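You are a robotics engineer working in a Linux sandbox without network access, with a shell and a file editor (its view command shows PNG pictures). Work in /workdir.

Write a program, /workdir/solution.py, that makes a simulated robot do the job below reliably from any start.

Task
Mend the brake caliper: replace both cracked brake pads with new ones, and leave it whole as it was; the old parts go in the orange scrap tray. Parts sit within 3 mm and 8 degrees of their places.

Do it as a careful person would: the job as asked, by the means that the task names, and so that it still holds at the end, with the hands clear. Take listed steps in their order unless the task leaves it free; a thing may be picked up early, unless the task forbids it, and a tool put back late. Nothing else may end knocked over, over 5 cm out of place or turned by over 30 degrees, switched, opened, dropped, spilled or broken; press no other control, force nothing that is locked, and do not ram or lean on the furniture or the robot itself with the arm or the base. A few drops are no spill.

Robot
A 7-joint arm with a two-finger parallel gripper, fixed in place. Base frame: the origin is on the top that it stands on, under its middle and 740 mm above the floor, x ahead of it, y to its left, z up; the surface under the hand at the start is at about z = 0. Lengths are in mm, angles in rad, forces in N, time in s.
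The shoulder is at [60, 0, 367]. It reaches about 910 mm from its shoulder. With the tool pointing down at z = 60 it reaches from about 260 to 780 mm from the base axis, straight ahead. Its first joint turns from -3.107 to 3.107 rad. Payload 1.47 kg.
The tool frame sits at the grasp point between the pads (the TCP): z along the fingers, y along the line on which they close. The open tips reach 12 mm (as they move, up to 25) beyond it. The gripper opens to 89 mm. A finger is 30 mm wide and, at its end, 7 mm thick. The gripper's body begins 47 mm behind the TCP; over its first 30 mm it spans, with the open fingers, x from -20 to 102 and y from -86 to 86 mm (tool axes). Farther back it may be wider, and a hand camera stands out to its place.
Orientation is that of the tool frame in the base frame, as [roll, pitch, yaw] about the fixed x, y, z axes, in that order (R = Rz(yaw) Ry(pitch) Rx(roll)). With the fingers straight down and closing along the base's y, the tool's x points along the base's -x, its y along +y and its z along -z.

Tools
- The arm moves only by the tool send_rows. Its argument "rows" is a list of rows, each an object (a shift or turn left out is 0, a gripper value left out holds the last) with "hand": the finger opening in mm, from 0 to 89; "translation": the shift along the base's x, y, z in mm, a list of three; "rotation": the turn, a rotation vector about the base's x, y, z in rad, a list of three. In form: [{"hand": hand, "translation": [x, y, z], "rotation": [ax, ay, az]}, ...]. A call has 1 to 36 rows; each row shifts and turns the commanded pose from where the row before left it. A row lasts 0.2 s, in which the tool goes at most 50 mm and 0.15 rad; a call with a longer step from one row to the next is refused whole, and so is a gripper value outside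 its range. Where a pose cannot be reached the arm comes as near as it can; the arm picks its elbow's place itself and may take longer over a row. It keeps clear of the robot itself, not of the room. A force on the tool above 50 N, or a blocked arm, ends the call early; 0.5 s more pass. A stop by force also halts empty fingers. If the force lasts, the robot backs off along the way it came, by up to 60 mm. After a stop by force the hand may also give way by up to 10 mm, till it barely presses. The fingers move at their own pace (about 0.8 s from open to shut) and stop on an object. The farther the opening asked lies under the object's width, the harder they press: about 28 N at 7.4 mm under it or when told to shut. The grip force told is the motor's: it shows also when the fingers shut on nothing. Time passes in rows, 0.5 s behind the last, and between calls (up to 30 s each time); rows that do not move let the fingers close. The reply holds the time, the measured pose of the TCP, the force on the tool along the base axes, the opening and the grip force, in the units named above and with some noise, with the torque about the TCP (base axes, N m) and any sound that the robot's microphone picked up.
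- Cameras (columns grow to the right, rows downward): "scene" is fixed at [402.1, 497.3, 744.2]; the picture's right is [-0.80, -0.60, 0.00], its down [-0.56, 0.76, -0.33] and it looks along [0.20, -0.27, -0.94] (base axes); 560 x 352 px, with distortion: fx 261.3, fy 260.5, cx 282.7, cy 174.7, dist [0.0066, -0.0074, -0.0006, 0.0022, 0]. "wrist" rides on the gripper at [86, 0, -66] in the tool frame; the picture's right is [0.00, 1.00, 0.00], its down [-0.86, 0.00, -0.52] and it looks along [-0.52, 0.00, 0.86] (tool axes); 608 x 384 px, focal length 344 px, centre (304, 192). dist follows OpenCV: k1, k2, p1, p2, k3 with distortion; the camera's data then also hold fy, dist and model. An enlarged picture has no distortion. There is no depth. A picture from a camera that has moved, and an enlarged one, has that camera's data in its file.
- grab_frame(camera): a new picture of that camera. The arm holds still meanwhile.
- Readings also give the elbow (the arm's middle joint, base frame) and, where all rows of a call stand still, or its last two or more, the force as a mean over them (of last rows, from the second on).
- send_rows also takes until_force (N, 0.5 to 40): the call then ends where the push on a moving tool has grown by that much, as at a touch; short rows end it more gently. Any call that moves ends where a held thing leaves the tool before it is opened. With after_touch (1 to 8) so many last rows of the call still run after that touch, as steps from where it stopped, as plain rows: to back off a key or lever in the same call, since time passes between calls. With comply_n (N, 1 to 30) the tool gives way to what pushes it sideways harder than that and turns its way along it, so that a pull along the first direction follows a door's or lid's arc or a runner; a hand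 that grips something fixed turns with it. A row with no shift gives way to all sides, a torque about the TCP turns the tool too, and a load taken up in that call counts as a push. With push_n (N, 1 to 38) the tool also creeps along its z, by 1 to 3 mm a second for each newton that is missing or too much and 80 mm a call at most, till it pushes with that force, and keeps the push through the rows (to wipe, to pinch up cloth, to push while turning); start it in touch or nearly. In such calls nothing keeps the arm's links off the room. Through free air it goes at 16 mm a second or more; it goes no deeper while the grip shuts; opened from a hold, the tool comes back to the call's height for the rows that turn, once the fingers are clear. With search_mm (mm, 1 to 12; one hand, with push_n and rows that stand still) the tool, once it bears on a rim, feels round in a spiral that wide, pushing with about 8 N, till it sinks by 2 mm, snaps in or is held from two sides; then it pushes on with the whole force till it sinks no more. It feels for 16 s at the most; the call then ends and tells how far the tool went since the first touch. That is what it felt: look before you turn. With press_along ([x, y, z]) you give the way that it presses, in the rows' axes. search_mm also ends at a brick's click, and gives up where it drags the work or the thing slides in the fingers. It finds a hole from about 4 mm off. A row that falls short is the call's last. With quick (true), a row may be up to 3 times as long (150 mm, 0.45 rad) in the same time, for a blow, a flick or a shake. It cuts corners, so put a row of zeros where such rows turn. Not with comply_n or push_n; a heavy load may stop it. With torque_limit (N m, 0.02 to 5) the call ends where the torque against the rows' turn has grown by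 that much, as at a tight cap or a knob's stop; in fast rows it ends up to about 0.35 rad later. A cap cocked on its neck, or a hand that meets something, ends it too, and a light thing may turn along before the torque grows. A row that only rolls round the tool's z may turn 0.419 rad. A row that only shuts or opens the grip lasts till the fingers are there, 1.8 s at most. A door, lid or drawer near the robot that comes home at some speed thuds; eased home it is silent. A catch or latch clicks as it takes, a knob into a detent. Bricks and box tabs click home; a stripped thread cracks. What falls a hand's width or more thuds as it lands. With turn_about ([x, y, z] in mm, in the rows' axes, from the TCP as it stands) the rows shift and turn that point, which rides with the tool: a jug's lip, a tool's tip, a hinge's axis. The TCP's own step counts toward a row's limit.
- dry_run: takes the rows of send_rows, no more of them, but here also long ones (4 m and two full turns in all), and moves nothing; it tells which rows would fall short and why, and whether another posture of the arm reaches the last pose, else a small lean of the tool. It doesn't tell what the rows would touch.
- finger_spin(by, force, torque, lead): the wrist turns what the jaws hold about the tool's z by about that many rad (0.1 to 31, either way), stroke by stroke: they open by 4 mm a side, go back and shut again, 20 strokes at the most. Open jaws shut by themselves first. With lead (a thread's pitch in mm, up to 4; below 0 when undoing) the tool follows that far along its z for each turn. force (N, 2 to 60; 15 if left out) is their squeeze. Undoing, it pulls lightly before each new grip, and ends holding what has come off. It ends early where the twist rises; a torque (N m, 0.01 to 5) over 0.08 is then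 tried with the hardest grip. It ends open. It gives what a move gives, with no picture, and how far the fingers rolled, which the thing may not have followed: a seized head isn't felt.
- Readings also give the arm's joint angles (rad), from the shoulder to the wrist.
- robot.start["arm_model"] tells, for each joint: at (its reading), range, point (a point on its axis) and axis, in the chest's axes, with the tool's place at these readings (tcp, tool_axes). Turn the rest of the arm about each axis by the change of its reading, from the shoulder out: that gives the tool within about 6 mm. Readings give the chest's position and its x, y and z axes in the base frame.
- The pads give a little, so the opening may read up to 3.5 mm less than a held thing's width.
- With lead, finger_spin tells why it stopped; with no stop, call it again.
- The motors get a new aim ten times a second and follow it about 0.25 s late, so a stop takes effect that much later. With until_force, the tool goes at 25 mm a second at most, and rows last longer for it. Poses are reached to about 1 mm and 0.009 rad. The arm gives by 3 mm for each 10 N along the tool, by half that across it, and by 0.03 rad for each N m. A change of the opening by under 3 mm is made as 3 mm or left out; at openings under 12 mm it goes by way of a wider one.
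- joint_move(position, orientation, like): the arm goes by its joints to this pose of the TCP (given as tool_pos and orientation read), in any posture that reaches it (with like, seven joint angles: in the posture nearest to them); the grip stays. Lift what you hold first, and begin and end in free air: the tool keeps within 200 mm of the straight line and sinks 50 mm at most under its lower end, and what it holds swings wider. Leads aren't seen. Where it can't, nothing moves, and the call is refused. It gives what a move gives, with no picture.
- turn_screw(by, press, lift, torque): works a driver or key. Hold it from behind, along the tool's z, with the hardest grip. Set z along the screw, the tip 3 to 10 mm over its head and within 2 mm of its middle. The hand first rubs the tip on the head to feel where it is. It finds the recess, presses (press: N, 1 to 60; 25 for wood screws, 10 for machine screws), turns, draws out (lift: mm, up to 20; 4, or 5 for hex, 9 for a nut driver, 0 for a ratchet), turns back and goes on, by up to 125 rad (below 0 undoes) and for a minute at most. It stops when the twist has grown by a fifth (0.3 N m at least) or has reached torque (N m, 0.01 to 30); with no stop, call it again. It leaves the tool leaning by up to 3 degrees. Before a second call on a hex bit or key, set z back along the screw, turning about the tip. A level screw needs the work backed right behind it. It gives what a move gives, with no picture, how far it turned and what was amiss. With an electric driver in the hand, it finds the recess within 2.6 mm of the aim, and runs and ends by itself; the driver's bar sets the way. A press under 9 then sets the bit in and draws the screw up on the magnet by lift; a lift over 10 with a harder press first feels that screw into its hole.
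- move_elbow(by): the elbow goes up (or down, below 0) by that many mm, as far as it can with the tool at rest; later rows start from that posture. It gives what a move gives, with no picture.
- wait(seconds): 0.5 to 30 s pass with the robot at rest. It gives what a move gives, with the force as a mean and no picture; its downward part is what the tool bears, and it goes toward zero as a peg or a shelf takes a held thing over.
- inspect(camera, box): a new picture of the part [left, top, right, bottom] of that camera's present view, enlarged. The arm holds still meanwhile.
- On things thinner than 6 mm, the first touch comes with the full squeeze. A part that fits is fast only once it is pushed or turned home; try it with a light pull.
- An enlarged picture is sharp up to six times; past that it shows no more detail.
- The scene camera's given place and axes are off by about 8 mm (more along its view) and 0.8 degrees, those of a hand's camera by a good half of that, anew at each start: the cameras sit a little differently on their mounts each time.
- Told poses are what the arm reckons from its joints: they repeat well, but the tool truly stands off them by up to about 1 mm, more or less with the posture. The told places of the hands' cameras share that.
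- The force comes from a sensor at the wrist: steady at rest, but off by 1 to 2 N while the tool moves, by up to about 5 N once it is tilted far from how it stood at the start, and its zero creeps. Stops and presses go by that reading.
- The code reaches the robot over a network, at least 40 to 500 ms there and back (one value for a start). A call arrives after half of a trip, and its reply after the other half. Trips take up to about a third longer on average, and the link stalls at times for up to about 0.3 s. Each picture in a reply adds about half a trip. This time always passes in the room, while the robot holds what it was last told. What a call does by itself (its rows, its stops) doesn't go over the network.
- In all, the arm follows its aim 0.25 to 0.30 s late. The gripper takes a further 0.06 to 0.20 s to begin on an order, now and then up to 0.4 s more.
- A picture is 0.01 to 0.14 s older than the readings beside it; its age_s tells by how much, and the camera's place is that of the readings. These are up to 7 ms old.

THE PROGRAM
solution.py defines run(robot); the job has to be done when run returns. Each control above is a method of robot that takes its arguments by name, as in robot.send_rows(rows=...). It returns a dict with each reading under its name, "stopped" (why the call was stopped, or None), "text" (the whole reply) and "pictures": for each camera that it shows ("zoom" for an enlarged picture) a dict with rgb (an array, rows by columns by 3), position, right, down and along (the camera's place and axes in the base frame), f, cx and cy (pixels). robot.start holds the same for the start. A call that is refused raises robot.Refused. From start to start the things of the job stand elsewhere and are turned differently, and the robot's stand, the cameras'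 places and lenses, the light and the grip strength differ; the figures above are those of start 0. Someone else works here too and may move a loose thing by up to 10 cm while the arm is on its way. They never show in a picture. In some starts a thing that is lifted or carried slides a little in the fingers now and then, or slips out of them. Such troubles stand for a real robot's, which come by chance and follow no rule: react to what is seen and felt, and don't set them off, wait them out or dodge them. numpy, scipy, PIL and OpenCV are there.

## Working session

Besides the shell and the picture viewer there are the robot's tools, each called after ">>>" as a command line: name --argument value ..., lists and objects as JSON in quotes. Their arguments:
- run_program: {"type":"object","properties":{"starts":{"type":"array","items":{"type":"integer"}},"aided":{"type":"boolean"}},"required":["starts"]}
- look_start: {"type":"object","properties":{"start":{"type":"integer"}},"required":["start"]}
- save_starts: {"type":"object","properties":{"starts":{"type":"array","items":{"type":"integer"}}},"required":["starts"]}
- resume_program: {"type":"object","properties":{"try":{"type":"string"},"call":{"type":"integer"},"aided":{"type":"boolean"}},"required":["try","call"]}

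Start 0 reads:
clock: 0.0
tool_pos: [462.8, 10.5, 296.4]
orientation: [-3.141, 0.0, 3.141]
force: [0.0, 0.0, 0.0]
wrist_torque: [0.0, 0.0, 0.0]
opening: 88.7
gripper_force: 0.0
joint angles: [1.262, -0.471, -1.129, 2.311, -0.48, 1.096, -2.728]
elbow: [71.2, -122.0, 638.1]
chest position: [0.0, -0.1, 366.9]
chest axes: [[1.0, 0.0, 0.0], [0.0, 1.0, 0.0], [0.0, 0.0, 1.0]]
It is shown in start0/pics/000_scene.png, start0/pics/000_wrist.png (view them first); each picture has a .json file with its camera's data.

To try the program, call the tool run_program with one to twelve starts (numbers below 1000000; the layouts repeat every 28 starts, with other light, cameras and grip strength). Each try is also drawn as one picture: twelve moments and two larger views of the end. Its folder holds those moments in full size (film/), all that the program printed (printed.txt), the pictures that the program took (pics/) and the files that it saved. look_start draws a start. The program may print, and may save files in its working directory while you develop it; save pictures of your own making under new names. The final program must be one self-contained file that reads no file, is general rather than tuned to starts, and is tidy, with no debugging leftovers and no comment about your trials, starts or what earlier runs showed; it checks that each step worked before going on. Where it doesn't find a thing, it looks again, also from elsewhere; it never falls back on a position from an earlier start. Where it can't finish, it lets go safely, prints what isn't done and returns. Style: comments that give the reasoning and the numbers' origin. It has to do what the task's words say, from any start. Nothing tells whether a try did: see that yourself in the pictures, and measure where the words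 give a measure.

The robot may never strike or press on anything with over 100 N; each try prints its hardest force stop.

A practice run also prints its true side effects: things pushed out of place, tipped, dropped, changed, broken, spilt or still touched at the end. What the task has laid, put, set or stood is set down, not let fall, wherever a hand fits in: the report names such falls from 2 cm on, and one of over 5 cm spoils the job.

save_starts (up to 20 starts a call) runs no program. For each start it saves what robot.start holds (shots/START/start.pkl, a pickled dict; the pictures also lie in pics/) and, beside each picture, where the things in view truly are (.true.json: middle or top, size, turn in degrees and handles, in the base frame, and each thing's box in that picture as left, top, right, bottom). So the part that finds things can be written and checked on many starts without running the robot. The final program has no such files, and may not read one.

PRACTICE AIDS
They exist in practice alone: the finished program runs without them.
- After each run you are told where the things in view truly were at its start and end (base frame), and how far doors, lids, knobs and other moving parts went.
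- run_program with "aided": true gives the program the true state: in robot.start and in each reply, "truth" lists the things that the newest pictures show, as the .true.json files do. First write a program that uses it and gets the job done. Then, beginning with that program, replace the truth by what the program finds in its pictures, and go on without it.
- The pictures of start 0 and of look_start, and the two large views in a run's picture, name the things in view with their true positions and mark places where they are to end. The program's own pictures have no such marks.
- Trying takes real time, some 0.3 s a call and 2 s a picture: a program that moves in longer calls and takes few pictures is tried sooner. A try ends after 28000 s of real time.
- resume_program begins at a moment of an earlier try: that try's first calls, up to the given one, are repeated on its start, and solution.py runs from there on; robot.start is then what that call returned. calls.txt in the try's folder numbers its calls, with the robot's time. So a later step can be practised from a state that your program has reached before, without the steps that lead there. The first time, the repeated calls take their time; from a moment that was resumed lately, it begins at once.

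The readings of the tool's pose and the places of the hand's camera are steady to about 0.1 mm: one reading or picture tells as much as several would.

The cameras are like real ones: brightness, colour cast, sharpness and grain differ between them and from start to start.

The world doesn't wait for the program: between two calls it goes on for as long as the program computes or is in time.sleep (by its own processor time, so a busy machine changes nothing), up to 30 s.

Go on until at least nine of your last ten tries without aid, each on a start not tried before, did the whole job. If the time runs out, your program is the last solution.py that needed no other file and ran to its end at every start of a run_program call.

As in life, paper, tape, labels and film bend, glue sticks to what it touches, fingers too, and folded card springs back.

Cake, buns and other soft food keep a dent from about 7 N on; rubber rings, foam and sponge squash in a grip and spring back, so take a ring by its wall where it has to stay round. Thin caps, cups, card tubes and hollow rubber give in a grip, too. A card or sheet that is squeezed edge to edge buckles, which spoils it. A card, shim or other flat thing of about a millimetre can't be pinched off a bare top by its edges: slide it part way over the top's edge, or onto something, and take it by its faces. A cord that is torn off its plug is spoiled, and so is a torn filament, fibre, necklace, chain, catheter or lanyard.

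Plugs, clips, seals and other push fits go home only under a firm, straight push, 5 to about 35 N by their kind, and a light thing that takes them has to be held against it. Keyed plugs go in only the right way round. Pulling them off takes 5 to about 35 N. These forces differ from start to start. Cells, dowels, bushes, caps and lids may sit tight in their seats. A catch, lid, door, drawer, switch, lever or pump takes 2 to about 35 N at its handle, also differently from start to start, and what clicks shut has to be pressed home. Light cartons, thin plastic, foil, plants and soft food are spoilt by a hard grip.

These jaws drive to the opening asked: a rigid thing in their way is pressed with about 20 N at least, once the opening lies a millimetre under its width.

```bash
cd /workdir; ls -laR . | head -50; cat start0/pics/*.json; nproc; python3 -V
```

```text
.:
total 16
drwxr-xr-x  4 agent agent 4096 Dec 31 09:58 .
drwxr-xr-x 22 root  root  4096 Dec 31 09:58 ..
drwxr-xr-x  2 agent agent 4096 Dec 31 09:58 pics
drwxr-xr-x  3 agent agent 4096 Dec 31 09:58 start0

./pics:
total 8
drwxr-xr-x 2 agent agent 4096 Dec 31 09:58 .
drwxr-xr-x 4 agent agent 4096 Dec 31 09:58 ..

./start0:
total 12
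drwxr-xr-x 3 agent agent 4096 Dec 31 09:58 .
drwxr-xr-x 4 agent agent 4096 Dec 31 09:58 ..
drwxr-xr-x 2 agent agent 4096 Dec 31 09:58 pics

./start0/pics:
total 592
drwxr-xr-x 2 agent agent   4096 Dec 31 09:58 .
drwxr-xr-x 3 agent agent   4096 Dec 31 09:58 ..
-rw-r--r-- 1 agent agent    275 Jan  1  1970 000_scene.json
-rw-r--r-- 1 agent agent 302486 Jan  1  1970 000_scene.png
-rw-r--r-- 1 agent agent    190 Jan  1  1970 000_wrist.json
-rw-r--r-- 1 agent agent 283507 Jan  1  1970 000_wrist.png
{"position": [402.1, 497.3, 744.2], "right": [-0.8021, -0.5972, 0.0], "down": [-0.5635, 0.7567, -0.3314], "along": [0.1979, -0.2658, -0.9435], "f": 261.3, "cx": 282.7, "cy": 174.7, "fy": 260.5, "dist": [0.0066, -0.0074, -0.0006, 0.0022, 0], "model": "radial", "age_s": 0.107}{"position": [376.1, 10.3, 363.1], "right": [0.0002, 1.0, -0.0004], "down": [0.856, 0.0001, 0.5169], "along": [0.5169, -0.0005, -0.856], "f": 343.8, "cx": 304.0, "cy": 192.0, "age_s": 0.045}2
Python 3.13.15
```

View /workdir/start0/pics/000_scene.png

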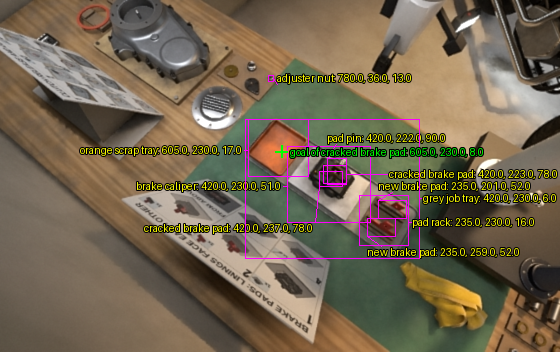

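View /workdir/start0/pics/000_wrist.png

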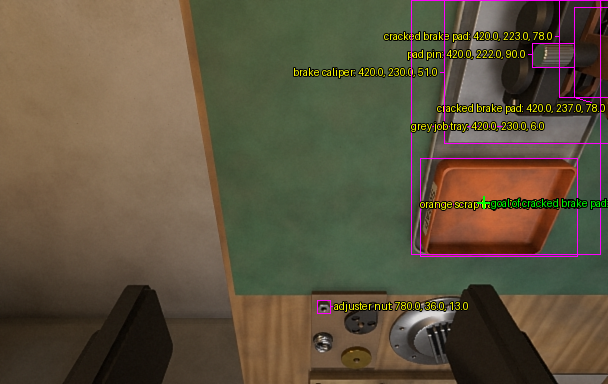

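>>> save_starts --starts '[0,1,2,3,4,5,6,7,8,9,10,11,12,13]'

```text
shots/0: start.pkl, pics/000_scene.true.json, pics/000_wrist.true.json
shots/1: start.pkl, pics/000_scene.true.json, pics/000_wrist.true.json
shots/2: start.pkl, pics/000_scene.true.json, pics/000_wrist.true.json
shots/3: start.pkl, pics/000_scene.true.json, pics/000_wrist.true.json
shots/4: start.pkl, pics/000_scene.true.json, pics/000_wrist.true.json
shots/5: start.pkl, pics/000_scene.true.json, pics/000_wrist.true.json
shots/6: start.pkl, pics/000_scene.true.json, pics/000_wrist.true.json
shots/7: start.pkl, pics/000_scene.true.json, pics/000_wrist.true.json
shots/8: start.pkl, pics/000_scene.true.json, pics/000_wrist.true.json
shots/9: start.pkl, pics/000_scene.true.json, pics/000_wrist.true.json
shots/10: start.pkl, pics/000_scene.true.json, pics/000_wrist.true.json
shots/11: start.pkl, pics/000_scene.true.json, pics/000_wrist.true.json
shots/12: start.pkl, pics/000_scene.true.json, pics/000_wrist.true.json
shots/13: start.pkl, pics/000_scene.true.json, pics/000_wrist.true.json
```

>>> look_start --start 1

```text
clock: 0.0
tool_pos: [266.8, 282.8, 314.1]
orientation: [-3.142, 0.0, -3.141]
force: [0.0, 0.0, 0.0]
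wrist_torque: [0.0, 0.0, 0.0]
opening: 88.8
gripper_force: 0.1
joint angles: [0.801, -0.394, 0.127, 2.463, 0.056, 1.07, -2.25]
elbow: [9.8, -41.8, 658.0]
chest position: [-0.1, -0.0, 366.9]
chest axes: [[1.0, 0.0, 0.0], [0.0, 1.0, 0.0], [0.0, 0.0, 1.0]]
pictures: runs/002_start1/pics/000_scene.png, runs/002_start1/pics/000_wrist.png
```

```bash
cd /workdir; ls -R shots/0; cat shots/0/pics/000_scene.true.json; echo; python3 -c "
import pickle
d=pickle.load(open('shots/0/start.pkl','rb'))
for k,v in d.items():
    if k!='pictures': print(k,v)
print({c:{k:(v if k!='rgb' else v.shape) for k,v in p.items()} for c,p in d['pictures'].items()})
"
```

```text
shots/0:
pics
start.pkl

shots/0/pics:
000_scene.json
000_scene.png
000_scene.true.json
000_wrist.json
000_wrist.png
000_wrist.true.json
{"time_s": 0.0, "things": [{"name": "new brake pad", "centre": [235.0, 201.0, 52.0], "size": [70.0, 10.0, 80.0], "yaw": 0.0, "tilt": 2, "foot_top_z": [12.0, 92.0], "box": [378, 200, 406, 218]}, {"name": "new brake pad", "centre": [235.0, 259.0, 52.0], "size": [70.0, 10.0, 80.0], "yaw": 180.0, "tilt": 2, "foot_top_z": [12.0, 92.0], "box": [367, 218, 395, 236]}, {"name": "pad pin", "centre": [420.0, 222.0, 90.0], "size": [16.0, 16.0, 84.0], "yaw": 0.0, "tilt": 90, "foot_top_z": [82.0, 98.0], "box": [327, 158, 346, 184]}, {"name": "cracked brake pad", "centre": [420.0, 223.0, 78.0], "size": [70.0, 10.0, 80.0], "yaw": 0.0, "tilt": 1, "foot_top_z": [38.0, 118.0], "box": [323, 165, 346, 183]}, {"name": "cracked brake pad", "centre": [420.0, 237.0, 78.0], "size": [70.0, 10.0, 80.0], "yaw": 180.0, "tilt": 1, "foot_top_z": [38.0, 118.0], "box": [319, 171, 342, 186]}, {"name": "scrap", "top": [605.0, 230.0, 8.0], "size": [119.0, 139.0], "yaw": 0.0}, {"name": "brake caliper", "centre": [420.0, 230.0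, 51.0], "size": [200.0, 140.0, 94.0], "yaw": 0.0, "tilt": 0, "foot_top_z": [4.0, 98.0], "box": [287, 146, 370, 222]}, {"name": "grey job tray", "centre": [420.0, 230.0, 6.0], "size": [520.0, 165.0, 12.0], "yaw": 0.0, "tilt": 0, "foot_top_z": [0.0, 12.0], "box": [245, 119, 419, 258]}, {"name": "orange scrap tray", "centre": [605.0, 230.0, 17.0], "size": [125.0, 145.0, 25.0], "yaw": 0.0, "tilt": 0, "foot_top_z": [4.0, 29.0], "box": [248, 119, 308, 176]}, {"name": "pad rack", "centre": [235.0, 230.0, 16.0], "size": [100.0, 100.0, 24.0], "yaw": 0.0, "tilt": 0, "foot_top_z": [4.0, 28.0], "box": [359, 195, 408, 245]}, {"name": "adjuster nut", "centre": [780.0, 36.0, 13.0], "size": [17.0, 20.0, 9.0], "yaw": 0.0, "tilt": 0, "foot_top_z": [8.0, 17.0], "box": [268, 75, 273, 81]}]}
stopped None
text clock: 0.0
tool_pos: [462.8, 10.5, 296.4]
orientation: [-3.141, 0.0, 3.141]
force: [0.0, 0.0, 0.0]
wrist_torque: [0.0, 0.0, 0.0]
opening: 88.7
gripper_force: 0.0
joint angles: [1.262, -0.471, -1.129, 2.311, -0.48, 1.096, -2.728]
elbow: [71.2, -122.0, 638.1]
chest position: [0.0, -0.1, 366.9]
chest axes: [[1.0, 0.0, 0.0], [0.0, 1.0, 0.0], [0.0, 0.0, 1.0]]
clock 0.0
tool_pos [462.8, 10.5, 296.4]
orientation [-3.141, 0.0, 3.141]
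force [0.0, 0.0, 0.0]
wrist_torque [0.0, 0.0, 0.0]
opening 88.7
gripper_force 0.0
joint angles [1.262, -0.471, -1.129, 2.311, -0.48, 1.096, -2.728]
elbow [71.2, -122.0, 638.1]
chest position [0.0, -0.1, 366.9]
chest axes [[1.0, 0.0, 0.0], [0.0, 1.0, 0.0], [0.0, 0.0, 1.0]]
arm_model {'at': [1.26205, -0.47176, -1.12853, 2.31012, -0.48014, 1.09659, -2.72795], 'range': [[-3.05433, 3.05433], [-2.02458, 2.05949], [-3.05433, 3.05433], [-0.05236, 3.15905], [-3.05433, 3.05433], [-1.65806, 3.10669], [-3.05433, 3.05433]], 'point': [[60.0, 0.0, 0.0], [60.0, 0.0, 0.0], [19.5, -126.9, 261.0], [70.8, -122.2, 271.2], [393.0, -20.0, 176.1], [393.0, -20.0, 176.1], [462.6, 10.5, 79.1]], 'axis': [[0.0, 0.0, 1.0], [-0.9527, 0.3038, 0.0], [-0.1381, -0.4331, 0.8907], [-0.1632, 0.897, 0.4108], [0.8149, 0.3573, -0.4564], [-0.4017, 0.9158, -0.0002], [0.0002, -0.0001, -1.0]], 'slides': [False, False, False, False, False, False, False], 'tcp': [462.7, 10.5, -70.7], 'tool_axes': [[-1.0, 0.0004, -0.0002], [0.0004, 1.0, -0.0001], [0.0002, -0.0001, -1.0]]}
{'scene': {'position': array([402.1, 497.3, 744.2]), 'right': array([-0.8021, -0.5972,  0.    ]), 'down': array([-0.5635,  0.7567, -0.3314]), 'along': array([ 0.1979, -0.2658, -0.9435]), 'f': 261.3, 'cx': 282.7, 'cy': 174.7, 'fy': 260.5, 'dist': array([ 0.0066, -0.0074, -0.0006,  0.0022,  0.    ]), 'model': 'radial', 'age_s': 0.107, 'rgb': (352, 560, 3)}, 'wrist': {'position': array([376.1,  10.3, 363.1]), 'right': array([ 2.e-04,  1.e+00, -4.e-04]), 'down': array([8.560e-01, 1.000e-04, 5.169e-01]), 'along': array([ 5.169e-01, -5.000e-04, -8.560e-01]), 'f': 343.8, 'cx': 304.0, 'cy': 192.0, 'age_s': 0.045, 'rgb': (384, 608, 3)}}
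```

View /workdir/runs/002_start1/pics/000_scene.png

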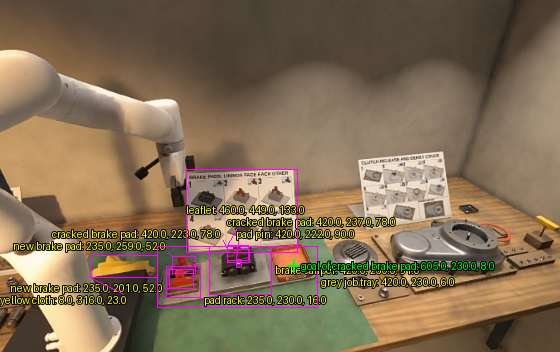

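View /workdir/runs/002_start1/pics/000_wrist.png

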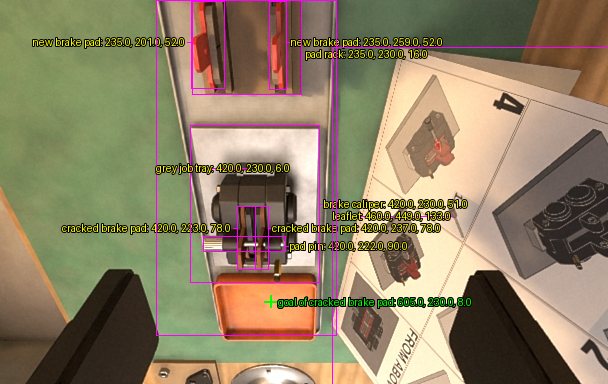

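>>> save_starts --starts '[14,15,16,17,18,19,20,21,22,23,24,25,26,27,28,29]'

```text
shots/14: start.pkl, pics/000_scene.true.json, pics/000_wrist.true.json
shots/15: start.pkl, pics/000_scene.true.json, pics/000_wrist.true.json
shots/16: start.pkl, pics/000_scene.true.json, pics/000_wrist.true.json
shots/17: start.pkl, pics/000_scene.true.json, pics/000_wrist.true.json
shots/18: start.pkl, pics/000_scene.true.json, pics/000_wrist.true.json
shots/19: start.pkl, pics/000_scene.true.json, pics/000_wrist.true.json
shots/20: start.pkl, pics/000_scene.true.json, pics/000_wrist.true.json
shots/21: start.pkl, pics/000_scene.true.json, pics/000_wrist.true.json
shots/22: start.pkl, pics/000_scene.true.json, pics/000_wrist.true.json
shots/23: start.pkl, pics/000_scene.true.json, pics/000_wrist.true.json
shots/24: start.pkl, pics/000_scene.true.json, pics/000_wrist.true.json
shots/25: start.pkl, pics/000_scene.true.json, pics/000_wrist.true.json
shots/26: start.pkl, pics/000_scene.true.json, pics/000_wrist.true.json
shots/27: start.pkl, pics/000_scene.true.json, pics/000_wrist.true.json
shots/28: start.pkl, pics/000_scene.true.json, pics/000_wrist.true.json
shots/29: start.pkl, pics/000_scene.true.json, pics/000_wrist.true.json
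```

```bash
cd /workdir; cat > tab.py <<'E'
import json,pickle,sys
for s in range(30):
    d=pickle.load(open(f'shots/{s}/start.pkl','rb'))
    th={}
    for c in ('scene','wrist'):
        for t in json.load(open(f'shots/{s}/pics/000_{c}.true.json'))['things']:
            th[(t['name'],tuple(t.get('centre',t.get('top'))))]=t
    print(s,d['tool_pos'],d['orientation'],d['pictures']['scene']['position'],d['pictures']['scene']['f'],d['pictures']['scene']['rgb'].shape,d['pictures']['scene'].get('model'),d['pictures']['wrist']['f'],d['pictures']['wrist']['rgb'].shape,d['chest position'])
    print('    ',[(k[0][:9],k[1],t['yaw']) for k,t in sorted(th.items())])
E
python3 tab.py
python3 -c "
from PIL import Image
for n in range(2):
  W=Image.new('RGB',(560*3,352*5))
  for i in range(15):
    W.paste(Image.open(f'shots/{n*15+i}/pics/000_scene.png').resize((560,352)),((i%3)*560,(i//3)*352))
  W.save(f'm{n}.png')
"
```

```text
0 [462.8, 10.5, 296.4] [-3.141, 0.0, 3.141] [402.1 497.3 744.2] 261.3 (352, 560, 3) radial 343.8 (384, 608, 3) [0.0, -0.1, 366.9]
     [('adjuster ', (780.0, 36.0, 13.0), 0.0), ('brake cal', (420.0, 230.0, 51.0), 0.0), ('cracked b', (420.0, 223.0, 78.0), 0.0), ('cracked b', (420.0, 237.0, 78.0), 180.0), ('grey job ', (420.0, 230.0, 6.0), 0.0), ('new brake', (235.0, 201.0, 52.0), 0.0), ('new brake', (235.0, 259.0, 52.0), 180.0), ('orange sc', (605.0, 230.0, 17.0), 0.0), ('pad pin', (420.0, 222.0, 90.0), 0.0), ('pad rack', (235.0, 230.0, 16.0), 0.0), ('scrap', (605.0, 230.0, 8.0), 0.0)]
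1 [266.8, 282.8, 314.1] [-3.142, 0.0, -3.141] [ 402.  -490.8  749.5] 278.5 (352, 560, 3) radial 343.8 (384, 608, 3) [-0.1, -0.0, 366.9]Traceback (most recent call last):
  File "/workdir/tab.py", line 9, in <module>
    print('    ',[(k[0][:9],k[1],t['yaw']) for k,t in sorted(th.items())])
                                 ~^^^^^^^
KeyError: 'yaw'
```

View /workdir/m0.png

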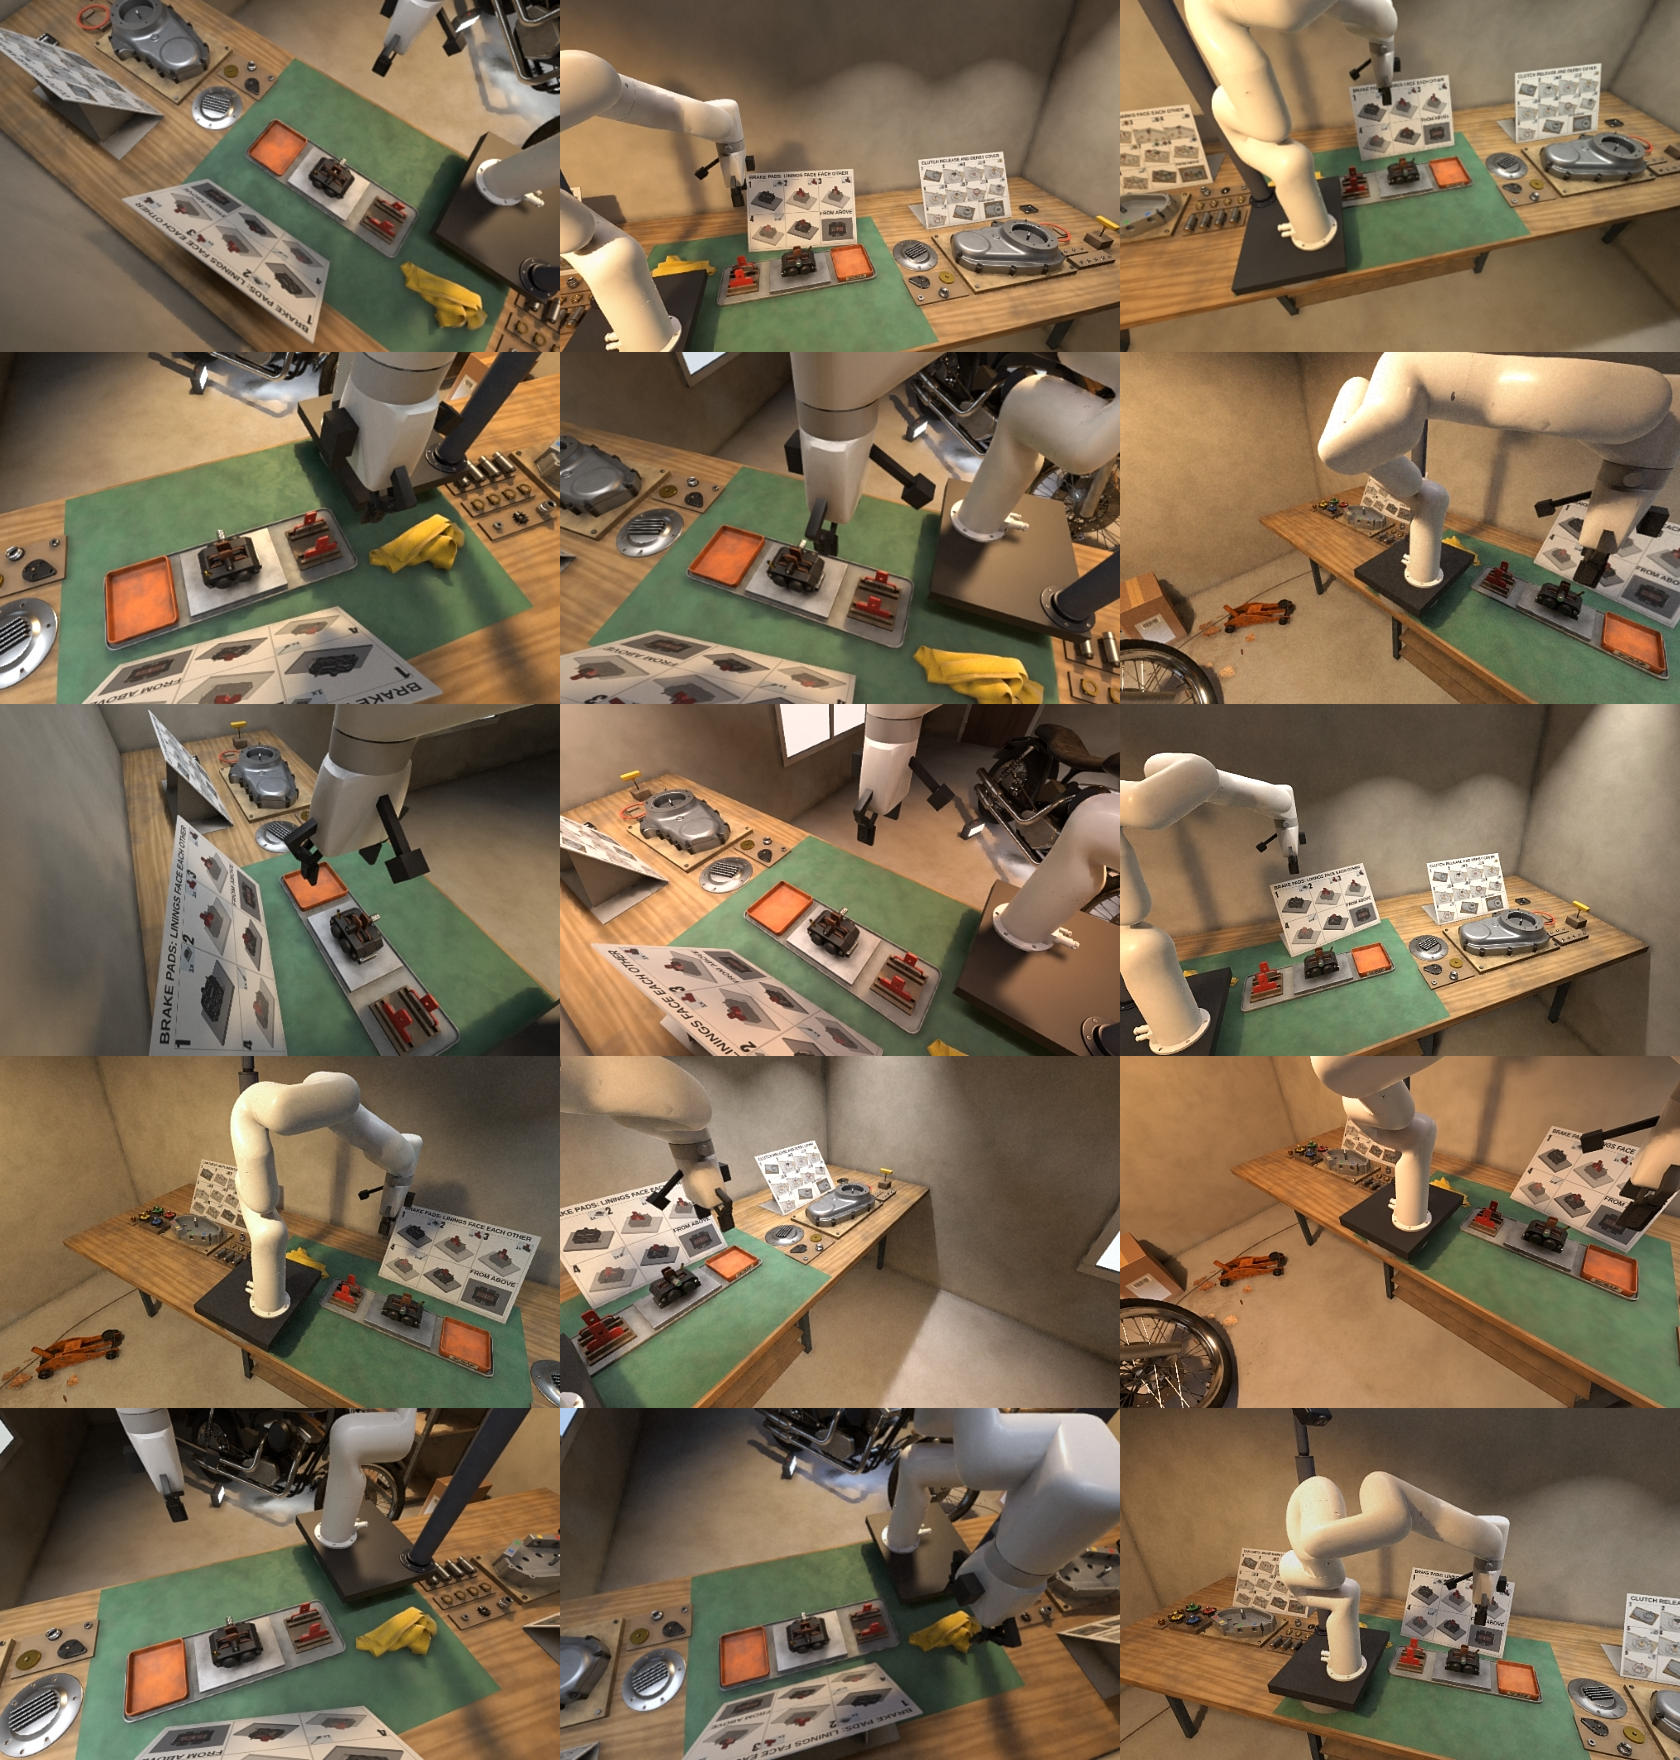

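```bash
cd /workdir; sed -i "s/t\['yaw'\]/t.get('yaw')/" tab.py; python3 tab.py | sed "s/np.float64//g; s/\.0,/,/g; s/\.0)/)/g" | cut -c1-520
```

```text
0 [462.8, 10.5, 296.4] [-3.141, 0, 3.141] [402.1 497.3 744.2] 261.3 (352, 560, 3) radial 343.8 (384, 608, 3) [0, -0.1, 366.9]
     [('adjuster ', (780, 36, 13), 0), ('brake cal', (420, 230, 51), 0), ('cracked b', (420, 223, 78), 0), ('cracked b', (420, 237, 78), 180), ('grey job ', (420, 230, 6), 0), ('new brake', (235, 201, 52), 0), ('new brake', (235, 259, 52), 180), ('orange sc', (605, 230, 17), 0), ('pad pin', (420, 222, 90), 0), ('pad rack', (235, 230, 16), 0), ('scrap', (605, 230, 8), 0)]
1 [266.8, 282.8, 314.1] [-3.142, 0, -3.141] [ 402.  -490.8  749.5] 278.5 (352, 560, 3) radial 343.8 (384, 608, 3) [-0.1, -0, 366.9]
     [('brake cal', (420, 230, 51), 0), ('cracked b', (420, 223, 78), 0), ('cracked b', (420, 237, 78), 180), ('grey job ', (420, 230, 6), 0), ('leaflet', (460, 449, 133), -7), ('new brake', (235, 201, 52), 0), ('new brake', (235, 259, 52), 180), ('pad pin', (420, 222, 90), 0), ('pad rack', (235, 230, 16), 0), ('scrap', (605, 230, 8), 0), ('yellow cl', (8, 316, 23), None)]
2 [336.1, 361.3, 307.2] [3.141, 0, 3.142] [ 221.6 -492.6  746.9] 266.2 (352, 560, 3) radial 343.8 (384, 608, 3) [0, 0, 366.9]
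     [('brake cal', (370, 230, 51), 0), ('cracked b', (370, 223, 78), 0), ('cracked b', (370, 237, 78), 180), ('grey job ', (370, 230, 6), 0), ('leaflet', (434, 495, 133), 2), ('new brake', (185, 201, 52), 0), ('new brake', (185, 259, 52), 180), ('orange sc', (555, 230, 17), 0), ('pad pin', (370, 222, 90), 0), ('pad rack', (185, 230, 16), 0), ('scrap', (555, 230, 8), 0)]
3 [223.6, 283.1, 273.1] [3.141, -0.002, 3.14] [398.3 494.9 585.1] 279.0 (352, 560, 3) radial 343.8 (384, 608, 3) [-0.1, 0.1, 366.9]
     [('brake cal', (420, 230, 51), 0), ('cracked b', (420, 223, 78), 0), ('cracked b', (420, 237, 78), 180), ('grey job ', (420, 230, 6), 0), ('leaflet', (459, 452, 133), -5), ('new brake', (235, 201, 52), 0), ('new brake', (235, 259, 52), 180), ('pad pin', (420, 222, 90), 0), ('pad rack', (235, 230, 16), 0), ('scrap', (605, 230, 8), 0), ('yellow cl', (8, 316, 23), None)]
4 [306.8, 264.7, 303.2] [-3.141, -0.002, 3.14] [222.  493.7 586. ] 281.0 (352, 560, 3) radial 343.8 (384, 608, 3) [0.1, 0.3, 367.0]
     [('brake cal', (420, 230, 51), 0), ('cracked b', (420, 223, 78), 0), ('cracked b', (420, 237, 78), 180), ('grey job ', (420, 230, 6), 0), ('leaflet', (429, 505, 133), 7), ('new brake', (235, 201, 52), 0), ('new brake', (235, 259, 52), 180), ('orange sc', (605, 230, 17), 0), ('pad pin', (420, 222, 90), 0), ('pad rack', (235, 230, 16), 0), ('scrap', (605, 230, 8), 0), ('yellow cl', (8, 316, 23), None)]
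5 [431.3, -40.7, 348.0] [-3.142, 0, 3.14] [ 394.1 -492.9  589.2] 235.1 (352, 560, 3) radial 343.8 (384, 608, 3) [-0, 0.1, 366.8]
     [('brake cal', (420, 230, 51), 0), ('cracked b', (420, 223, 78), 0), ('cracked b', (420, 237, 78), 180), ('grey job ', (420, 230, 6), 0), ('new brake', (235, 201, 52), 0), ('new brake', (235, 259, 52), 180), ('pad pin', (420, 222, 90), 0), ('scrap', (605, 230, 8), 0)]
6 [422.8, 326.1, 323.0] [3.141, 0, -3.141] [226.1 497.2 586.1] 260.6 (352, 560, 3) radial 343.8 (384, 608, 3) [-0.1, -0.1, 367.2]
     [('brake cal', (420, 230, 51), 0), ('cracked b', (420, 223, 78), 0), ('cracked b', (420, 237, 78), 180), ('grey job ', (420, 230, 6), 0), ('leaflet', (499, 513, 133), -14), ('new brake', (235, 201, 52), 0), ('new brake', (235, 259, 52), 180), ('orange sc', (605, 230, 17), 0), ('pad pin', (420, 222, 90), 0), ('pad rack', (235, 230, 16), 0), ('scrap', (605, 230, 8), 0)]
7 [383.6, 126.1, 321.5] [3.139, -0.002, -3.138] [224.1 494.  586.6] 251.0 (352, 560, 3) radial 343.8 (384, 608, 3) [-0.1, 0.1, 366.9]
     [('brake cal', (420, 230, 51), 0), ('cracked b', (420, 223, 78), 0), ('cracked b', (420, 237, 78), 180), ('grey job ', (420, 230, 6), 0), ('leaflet', (407, 476, 133), 4), ('new brake', (235, 201, 52), 0), ('new brake', (235, 259, 52), 180), ('orange sc', (605, 230, 17), 0), ('pad pin', (420, 222, 90), 0), ('pad rack', (235, 230, 16), 0), ('scrap', (605, 230, 8), 0)]
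8 [381.2, 373.6, 367.1] [-3.14, 0, -3.141] [ 403.6 -641.1  749.9] 273.0 (352, 560, 3) radial 343.8 (384, 608, 3) [-0.1, 0.2, 367.0]
     [('brake cal', (420, 180, 51), 0), ('cracked b', (420, 173, 78), 0), ('cracked b', (420, 187, 78), 180), ('grey job ', (420, 180, 6), 0), ('leaflet', (496, 463, 133), 15), ('new brake', (235, 151, 52), 0), ('new brake', (235, 209, 52), 180), ('pad pin', (420, 172, 90), 0), ('pad rack', (235, 180, 16), 0), ('scrap', (605, 180, 8), 0)]
9 [299.8, 341.3, 283.6] [-3.141, 0, 3.142] [ 395.5 -492.4  748.4] 280.2 (352, 560, 3) radial 343.8 (384, 608, 3) [-0.1, -0.1, 367.2]
     [('brake cal', (420, 230, 51), 0), ('cracked b', (420, 223, 78), 0), ('cracked b', (420, 237, 78), 180), ('grey job ', (420, 230, 6), 0), ('leaflet', (515, 498, 133), -3), ('new brake', (235, 201, 52), 0), ('new brake', (235, 259, 52), 180), ('orange sc', (605, 230, 17), 0), ('pad pin', (420, 222, 90), 0), ('pad rack', (235, 230, 16), 0), ('scrap', (605, 230, 8), 0), ('yellow cl', (8, 316, 23), None)]
10 [460.7, 44.9, 304.1] [-3.141, 0, -3.142] [ 227.2 -494.9  588.4] 247.1 (352, 560, 3) radial 343.8 (384, 608, 3) [0, -0, 367.0]
     [('adjuster ', (730, 36, 13), 0), ('brake cal', (370, 230, 51), 0), ('cracked b', (370, 223, 78), 0), ('cracked b', (370, 237, 78), 180), ('grey job ', (370, 230, 6), 0), ('inner rel', (756, 97, 12), 155), ('new brake', (185, 201, 52), 0), ('new brake', (185, 259, 52), 180), ('orange sc', (555, 230, 17), 0), ('pad pin', (370, 222, 90), 0), ('pad rack', (185, 230, 16), 0), ('scrap', (555, 230, 8), 0)]
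11 [500.7, -26.3, 349.1] [3.142, 0, 3.14] [ 395.2 -493.7  587.2] 238.0 (352, 560, 3) radial 343.8 (384, 608, 3) [0.1, -0.2, 367.0]
     [('adjuster ', (780, 36, 13), 0), ('brake cal', (420, 230, 51), 0), ('cracked b', (420, 223, 78), 0), ('cracked b', (420, 237, 78), 180), ('grey job ', (420, 230, 6), 0), ('new brake', (235, 201, 52), 0), ('new brake', (235, 259, 52), 180), ('orange sc', (605, 230, 17), 0), ('pad pin', (420, 222, 90), 0), ('scrap', (605, 230, 8), 0)]
12 [462.2, -20, 280.7] [-3.14, 0.002, -3.141] [398.  493.9 585.8] 245.3 (352, 560, 3) radial 343.8 (384, 608, 3) [-0.2, 0.1, 367.1]
     [('adjuster ', (780, 36, 13), 0), ('brake cal', (420, 230, 51), 0), ('cracked b', (420, 223, 78), 0), ('cracked b', (420, 237, 78), 180), ('grey job ', (420, 230, 6), 0), ('new brake', (235, 201, 52), 0), ('new brake', (235, 259, 52), 180), ('orange sc', (605, 230, 17), 0), ('pad pin', (420, 222, 90), 0), ('pad rack', (235, 230, 16), 0), ('scrap', (605, 230, 8), 0)]
13 [132.9, 365.4, 334.3] [3.14, 0, -3.142] [398.5 494.8 745.2] 255.3 (352, 560, 3) radial 343.8 (384, 608, 3) [-0.2, 0, 367.1]
     [('brake cal', (420, 230, 51), 0), ('cracked b', (420, 223, 78), 0), ('cracked b', (420, 237, 78), 180), ('leaflet', (460, 438, 133), 0), ('new brake', (235, 201, 52), 0), ('new brake', (235, 259, 52), 180), ('pad pin', (420, 222, 90), 0), ('pad rack', (235, 230, 16), 0), ('scrap', (605, 230, 8), 0), ('yellow cl', (8, 316, 23), None)]
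14 [447.8, 116.7, 298.7] [-3.14, 0, 3.142] [ 397.8 -640.8  749.5] 279.9 (352, 560, 3) radial 343.8 (384, 608, 3) [0.1, 0.1, 366.9]
     [('brake cal', (420, 180, 51), 0), ('cracked b', (420, 173, 78), 0), ('cracked b', (420, 187, 78), 180), ('grey job ', (420, 180, 6), 0), ('leaflet', (369, 407, 133), -6), ('new brake', (235, 151, 52), 0), ('new brake', (235, 209, 52), 180), ('orange sc', (605, 180, 17), 0), ('pad pin', (420, 172, 90), 0), ('pad rack', (235, 180, 16), 0), ('scrap', (605, 180, 8), 0)]
15 [440.8, -142, 362.1] [-3.141, 0, 3.142] [ 216.8 -642.1  588. ] 242.7 (352, 560, 3) radial 343.8 (384, 608, 3) [0, -0.1, 367.0]
     [('cracked b', (370, 173, 78), 0), ('cracked b', (370, 187, 78), 180), ('new brake', (185, 151, 52), 0), ('new brake', (185, 209, 52), 180), ('pad pin', (370, 172, 90), 0), ('scrap', (555, 180, 8), 0)]
16 [313.7, 376.8, 274.2] [3.14, 0, -3.141] [ 404.7 -493.7  747.2] 223.9 (352, 560, 3) radial 343.8 (384, 608, 3) [-0, -0.2, 367.0]
     [('brake cal', (420, 230, 51), 0), ('cracked b', (420, 223, 78), 0), ('cracked b', (420, 237, 78), 180), ('grey job ', (420, 230, 6), 0), ('leaflet', (375, 447, 133), 2), ('new brake', (235, 201, 52), 0), ('new brake', (235, 259, 52), 180), ('orange sc', (605, 230, 17), 0), ('pad pin', (420, 222, 90), 0), ('pad rack', (235, 230, 16), 0), ('scrap', (605, 230, 8), 0), ('yellow cl', (8, 316, 23), None)]
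17 [343.1, 114.5, 279.4] [-3.142, 0, 3.141] [228.1 492.  583.4] 228.5 (352, 560, 3) radial 343.8 (384, 608, 3) [0, -0.2, 366.8]
     [('brake cal', (370, 230, 51), 0), ('cracked b', (370, 223, 78), 0), ('cracked b', (370, 237, 78), 180), ('grey job ', (370, 230, 6), 0), ('new brake', (185, 201, 52), 0), ('new brake', (185, 259, 52), 180), ('orange sc', (555, 230, 17), 0), ('pad pin', (370, 222, 90), 0), ('pad rack', (185, 230, 16), 0), ('scrap', (555, 230, 8), 0)]
18 [418, 333, 316.6] [3.14, 0, 3.14] [  51.  -639.9  751.6] 275.7 (352, 560, 3) radial 343.8 (384, 608, 3) [0, -0, 367.0]
     [('brake cal', (420, 230, 51), 0), ('cracked b', (420, 223, 78), 0), ('cracked b', (420, 237, 78), 180), ('grey job ', (420, 230, 6), 0), ('leaflet', (528, 481, 133), -6), ('new brake', (235, 201, 52), 0), ('new brake', (235, 259, 52), 180), ('orange sc', (605, 230, 17), 0), ('pad pin', (420, 222, 90), 0), ('pad rack', (235, 230, 16), 0), ('scrap', (605, 230, 8), 0)]
19 [417.6, 199.5, 347.7] [3.141, 0, -3.141] [ 220.8 -490.3  750.4] 283.5 (352, 560, 3) radial 343.8 (384, 608, 3) [-0.1, -0.1, 366.9]
     [('brake cal', (420, 230, 51), 0), ('cracked b', (420, 223, 78), 0), ('cracked b', (420, 237, 78), 180), ('grey job ', (420, 230, 6), 0), ('leaflet', (535, 518, 133), -17), ('new brake', (235, 201, 52), 0), ('new brake', (235, 259, 52), 180), ('orange sc', (605, 230, 17), 0), ('pad pin', (420, 222, 90), 0), ('pad rack', (235, 230, 16), 0), ('scrap', (605, 230, 8), 0)]
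20 [208, 305.2, 331.8] [3.14, 0, -3.14] [398.1 495.2 585. ] 253.4 (352, 560, 3) radial 343.8 (384, 608, 3) [-0.1, -0.2, 367.1]
     [('brake cal', (420, 180, 51), 0), ('cracked b', (420, 173, 78), 0), ('cracked b', (420, 187, 78), 180), ('grey job ', (420, 180, 6), 0), ('leaflet', (448, 450, 133), -4), ('new brake', (235, 151, 52), 0), ('new brake', (235, 209, 52), 180), ('pad pin', (420, 172, 90), 0), ('pad rack', (235, 180, 16), 0), ('scrap', (605, 180, 8), 0), ('yellow cl', (8, 266, 23), None)]
21 [372.1, 157.1, 346.5] [-3.142, 0, 3.142] [404.5 497.2 745.1] 236.5 (352, 560, 3) radial 343.8 (384, 608, 3) [0.1, 0.2, 367.0]
     [('brake cal', (420, 230, 51), 0), ('cracked b', (420, 223, 78), 0), ('cracked b', (420, 237, 78), 180), ('grey job ', (420, 230, 6), 0), ('leaflet', (415, 455, 133), -7), ('new brake', (235, 201, 52), 0), ('new brake', (235, 259, 52), 180), ('orange sc', (605, 230, 17), 0), ('pad pin', (420, 222, 90), 0), ('pad rack', (235, 230, 16), 0), ('scrap', (605, 230, 8), 0)]
22 [146.4, 329.3, 328.8] [-3.14, -0.002, -3.141] [399.3 494.1 745.5] 286.2 (352, 560, 3) radial 343.8 (384, 608, 3) [0.2, -0, 367.3]
     [('brake cal', (420, 180, 51), 0), ('cracked b', (420, 173, 78), 0), ('cracked b', (420, 187, 78), 180), ('leaflet', (343, 394, 133), 1), ('new brake', (235, 151, 52), 0), ('new brake', (235, 209, 52), 180), ('pad pin', (420, 172, 90), 0), ('pad rack', (235, 180, 16), 0), ('scrap', (605, 180, 8), 0), ('yellow cl', (8, 266, 23), None)]
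23 [352.7, -289.7, 369.2] [3.142, 0, -3.142] [ 218.2 -645.2  745.1] 287.0 (352, 560, 3) radial 343.8 (384, 608, 3) [0.1, -0.2, 367.0]
     [('adjuster ', (506, -455, 13), -45), ('brake cal', (389, -63, 51), -45), ('cracked b', (384, -69, 78), -45), ('cracked b', (394, -58, 78), 135), ('grey job ', (389, -63, 6), -45), ('inner rel', (568, -430, 12), 110), ('new brake', (238, 47, 52), -45), ('new brake', (278, 88, 52), 135), ('orange sc', (520, -194, 17), -45), ('pad pin', (383, -69, 90), -45), ('scrap', (520, -194, 8), -45)]
24 [251.6, 283.9, 330.0] [-3.14, 0, 3.142] [397.  493.4 586.6] 233.7 (352, 560, 3) radial 343.8 (384, 608, 3) [-0.1, -0.1, 366.9]
     [('brake cal', (420, 230, 51), 0), ('cracked b', (420, 223, 78), 0), ('cracked b', (420, 237, 78), 180), ('grey job ', (420, 230, 6), 0), ('leaflet', (351, 454, 133), -5), ('new brake', (235, 201, 52), 0), ('new brake', (235, 259, 52), 180), ('pad pin', (420, 222, 90), 0), ('pad rack', (235, 230, 16), 0), ('scrap', (605, 230, 8), 0), ('yellow cl', (8, 316, 23), None)]
25 [261, 388.9, 314.3] [-3.141, 0, 3.141] [  57.4 -643.8  750. ] 224.4 (352, 560, 3) radial 343.8 (384, 608, 3) [-0, 0.1, 367.0]
     [('brake cal', (420, 230, 51), 0), ('cracked b', (420, 223, 78), 0), ('cracked b', (420, 237, 78), 180), ('grey job ', (420, 230, 6), 0), ('leaflet', (483, 520, 133), -3), ('new brake', (235, 201, 52), 0), ('new brake', (235, 259, 52), 180), ('pad pin', (420, 222, 90), 0), ('pad rack', (235, 230, 16), 0), ('scrap', (605, 230, 8), 0), ('yellow cl', (8, 316, 23), None)]
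26 [415.9, 200.9, 370.0] [-3.138, 0, -3.14] [ 404.6 -491.9  749.3] 269.3 (352, 560, 3) radial 343.8 (384, 608, 3) [-0, -0, 367.1]
     [('brake cal', (420, 230, 51), 0), ('cracked b', (420, 223, 78), 0), ('cracked b', (420, 237, 78), 180), ('grey job ', (420, 230, 6), 0), ('leaflet', (402, 449, 133), 3), ('new brake', (235, 201, 52), 0), ('new brake', (235, 259, 52), 180), ('orange sc', (605, 230, 17), 0), ('pad pin', (420, 222, 90), 0), ('pad rack', (235, 230, 16), 0), ('scrap', (605, 230, 8), 0)]
27 [455.9, 278, 277.8] [-3.142, 0, 3.141] [ 396.1 -493.9  586.6] 245.0 (352, 560, 3) radial 343.8 (384, 608, 3) [0, -0.1, 367.0]
     [('brake cal', (420, 230, 51), 0), ('cracked b', (420, 223, 78), 0), ('cracked b', (420, 237, 78), 180), ('grey job ', (420, 230, 6), 0), ('leaflet', (416, 493, 133), 10), ('new brake', (235, 201, 52), 0), ('new brake', (235, 259, 52), 180), ('orange sc', (605, 230, 17), 0), ('pad pin', (420, 222, 90), 0), ('pad rack', (235, 230, 16), 0), ('scrap', (605, 230, 8), 0)]
28 [454.2, -87.9, 346.6] [3.14, 0, 3.141] [400.1 492.3 587.1] 247.3 (352, 560, 3) radial 343.8 (384, 608, 3) [-0, -0, 367.2]
     [('brake cal', (420, 230, 51), 0), ('cracked b', (420, 223, 78), 0), ('cracked b', (420, 237, 78), 180), ('new brake', (235, 201, 52), 0), ('new brake', (235, 259, 52), 180), ('pad pin', (420, 222, 90), 0), ('scrap', (605, 230, 8), 0)]
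29 [317.9, 237.8, 299.8] [-3.141, 0, -3.14] [ 398.4 -491.5  748.2] 284.0 (352, 560, 3) radial 343.8 (384, 608, 3) [0.2, 0.1, 366.8]
     [('brake cal', (420, 230, 51), 0), ('cracked b', (420, 223, 78), 0), ('cracked b', (420, 237, 78), 180), ('grey job ', (420, 230, 6), 0), ('leaflet', (460, 449, 133), -7), ('new brake', (235, 201, 52), 0), ('new brake', (235, 259, 52), 180), ('orange sc', (605, 230, 17), 0), ('pad pin', (420, 222, 90), 0), ('pad rack', (235, 230, 16), 0), ('scrap', (605, 230, 8), 0), ('yellow cl', (8, 316, 23), None)]
```

```bash
mkdir -p /workdir/dev; cd /workdir; cat > dev/base.py <<'E'
import numpy as np, cv2, pickle
from scipy.spatial.transform import Rotation as Rot

def Rdown(yaw=0.0):
    return Rot.from_euler('z',yaw).as_matrix() @ np.diag([-1.,1,-1])

class Arm:
    def __init__(s,robot):
        s.r=robot; s.last=robot.start
        s.p=np.array(s.last['tool_pos'],float); s.R=Rot.from_euler('xyz',s.last['orientation']).as_matrix()
        s.n=0
    def meas(s):
        return np.array(s.last['tool_pos'],float),Rot.from_euler('xyz',s.last['orientation']).as_matrix()
    def go(s,p=None,R=None,hand=None,step=40,still=0,**kw):
        p=s.p if p is None else np.array(p,float); R=s.R if R is None else R
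        d=p-s.p; rv=Rot.from_matrix(R@s.R.T).as_rotvec()
        n=max(1,int(np.ceil(np.linalg.norm(d)/step)),int(np.ceil(np.linalg.norm(rv)/0.14)))
        rows=[{'translation':(d/n).tolist(),'rotation':(rv/n).tolist()} for _ in range(n)]+[{'translation':[0,0,0]}]*still
        if hand is not None: rows[0]['hand']=hand
        while rows:
            s.last=s.r.send_rows(rows=rows[:36],**kw); rows=rows[36:]
            if s.last['stopped']: break
        s.p,s.R=p,R
        l=s.last
        print('go',np.round(p,1),'->',l['tool_pos'],l['orientation'],'F',l['force'],'T',l['wrist_torque'],'op',l['opening'],l['gripper_force'],'stop',l['stopped'],'t',l['clock'])
        if l['stopped']: s.p,s.R=s.meas()
        return l
    def shot(s,name,cam='wrist',box=None):
        r=s.r.grab_frame(camera=cam) if box is None else s.r.inspect(camera=cam,box=[int(b) for b in box])
        pic=list(r['pictures'].values())[0] if box is None else r['pictures']['zoom']
        cv2.imwrite(name+'.png',pic['rgb'][...,::-1]); pickle.dump((pic,{k:v for k,v in r.items() if k!='pictures'}),open(name+'.pkl','wb'))
        return pic
    def look(s,eye,target,right):
        """tool pose that puts the wrist camera at eye looking at target"""
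        a=np.array(target,float)-eye; a/=np.linalg.norm(a)
        r=np.array(right,float); r-=a*(r@a); r/=np.linalg.norm(r); d=np.cross(a,r)
        C=np.array([[0,1,0],[-0.856,0,-0.517],[-0.517,0,0.856]]).T
        R=np.array([r,d,a]).T@C.T
        R=Rot.from_matrix(R).as_matrix()
        return np.array(eye)-R@np.array([86.7,0,-66.7]),R
E
cat > dev/e1.py <<'E'
def run(robot):
    a=Arm(robot)
    r=a.go([420,230,330],Rdown(0)); print(r['text']); print(r.keys(), r['pictures'].keys())
    a.go([380,230,220],Rdown(0),still=1)
    a.shot('top0'); p=a.shot('top0z',box=[204,100,404,260]); print({k:(v if k!='rgb' else v.shape) for k,v in p.items()})
    a.go([440,230,260],Rdown(np.pi/2))
    a.go(*a.look([440,170,300],[460,449,140],[-1,0,0]),still=1)
    a.shot('leaf')
    for i,b in enumerate([[80,40,304,200],[304,40,528,200],[80,180,304,340],[304,180,528,340]]): a.shot(f'leaf{i}',box=b)
    a.go(*a.look([420,80,230],[420,230,80],[-1,0,0]),still=1)
    a.shot('side'); a.shot('sidez',box=[184,110,424,270])
    a.go(*a.look([420,30,150],[420,230,70],[-1,0,0]),still=1)
    a.shot('side2'); a.shot('side2z',box=[184,110,424,270])
    a.go(*a.look([255,80,230],[235,230,50],[-1,0,0]),still=1)
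    a.shot('rack'); a.shot('rackz',box=[184,110,424,270])
    a.go([300,230,260],Rdown(0))
    a.go(*a.look([420,230,280],[420,230,50],[0,1,0]),still=1)
    a.shot('top'); a.shot('topz',box=[184,90,424,290])
    a.go(*a.look([235,230,280],[235,230,50],[0,1,0]),still=1)
    a.shot('rtop'); a.shot('rtopz',box=[184,90,424,290])
E
cat dev/base.py dev/e1.py > solution.py
```

```text
(no output)
```

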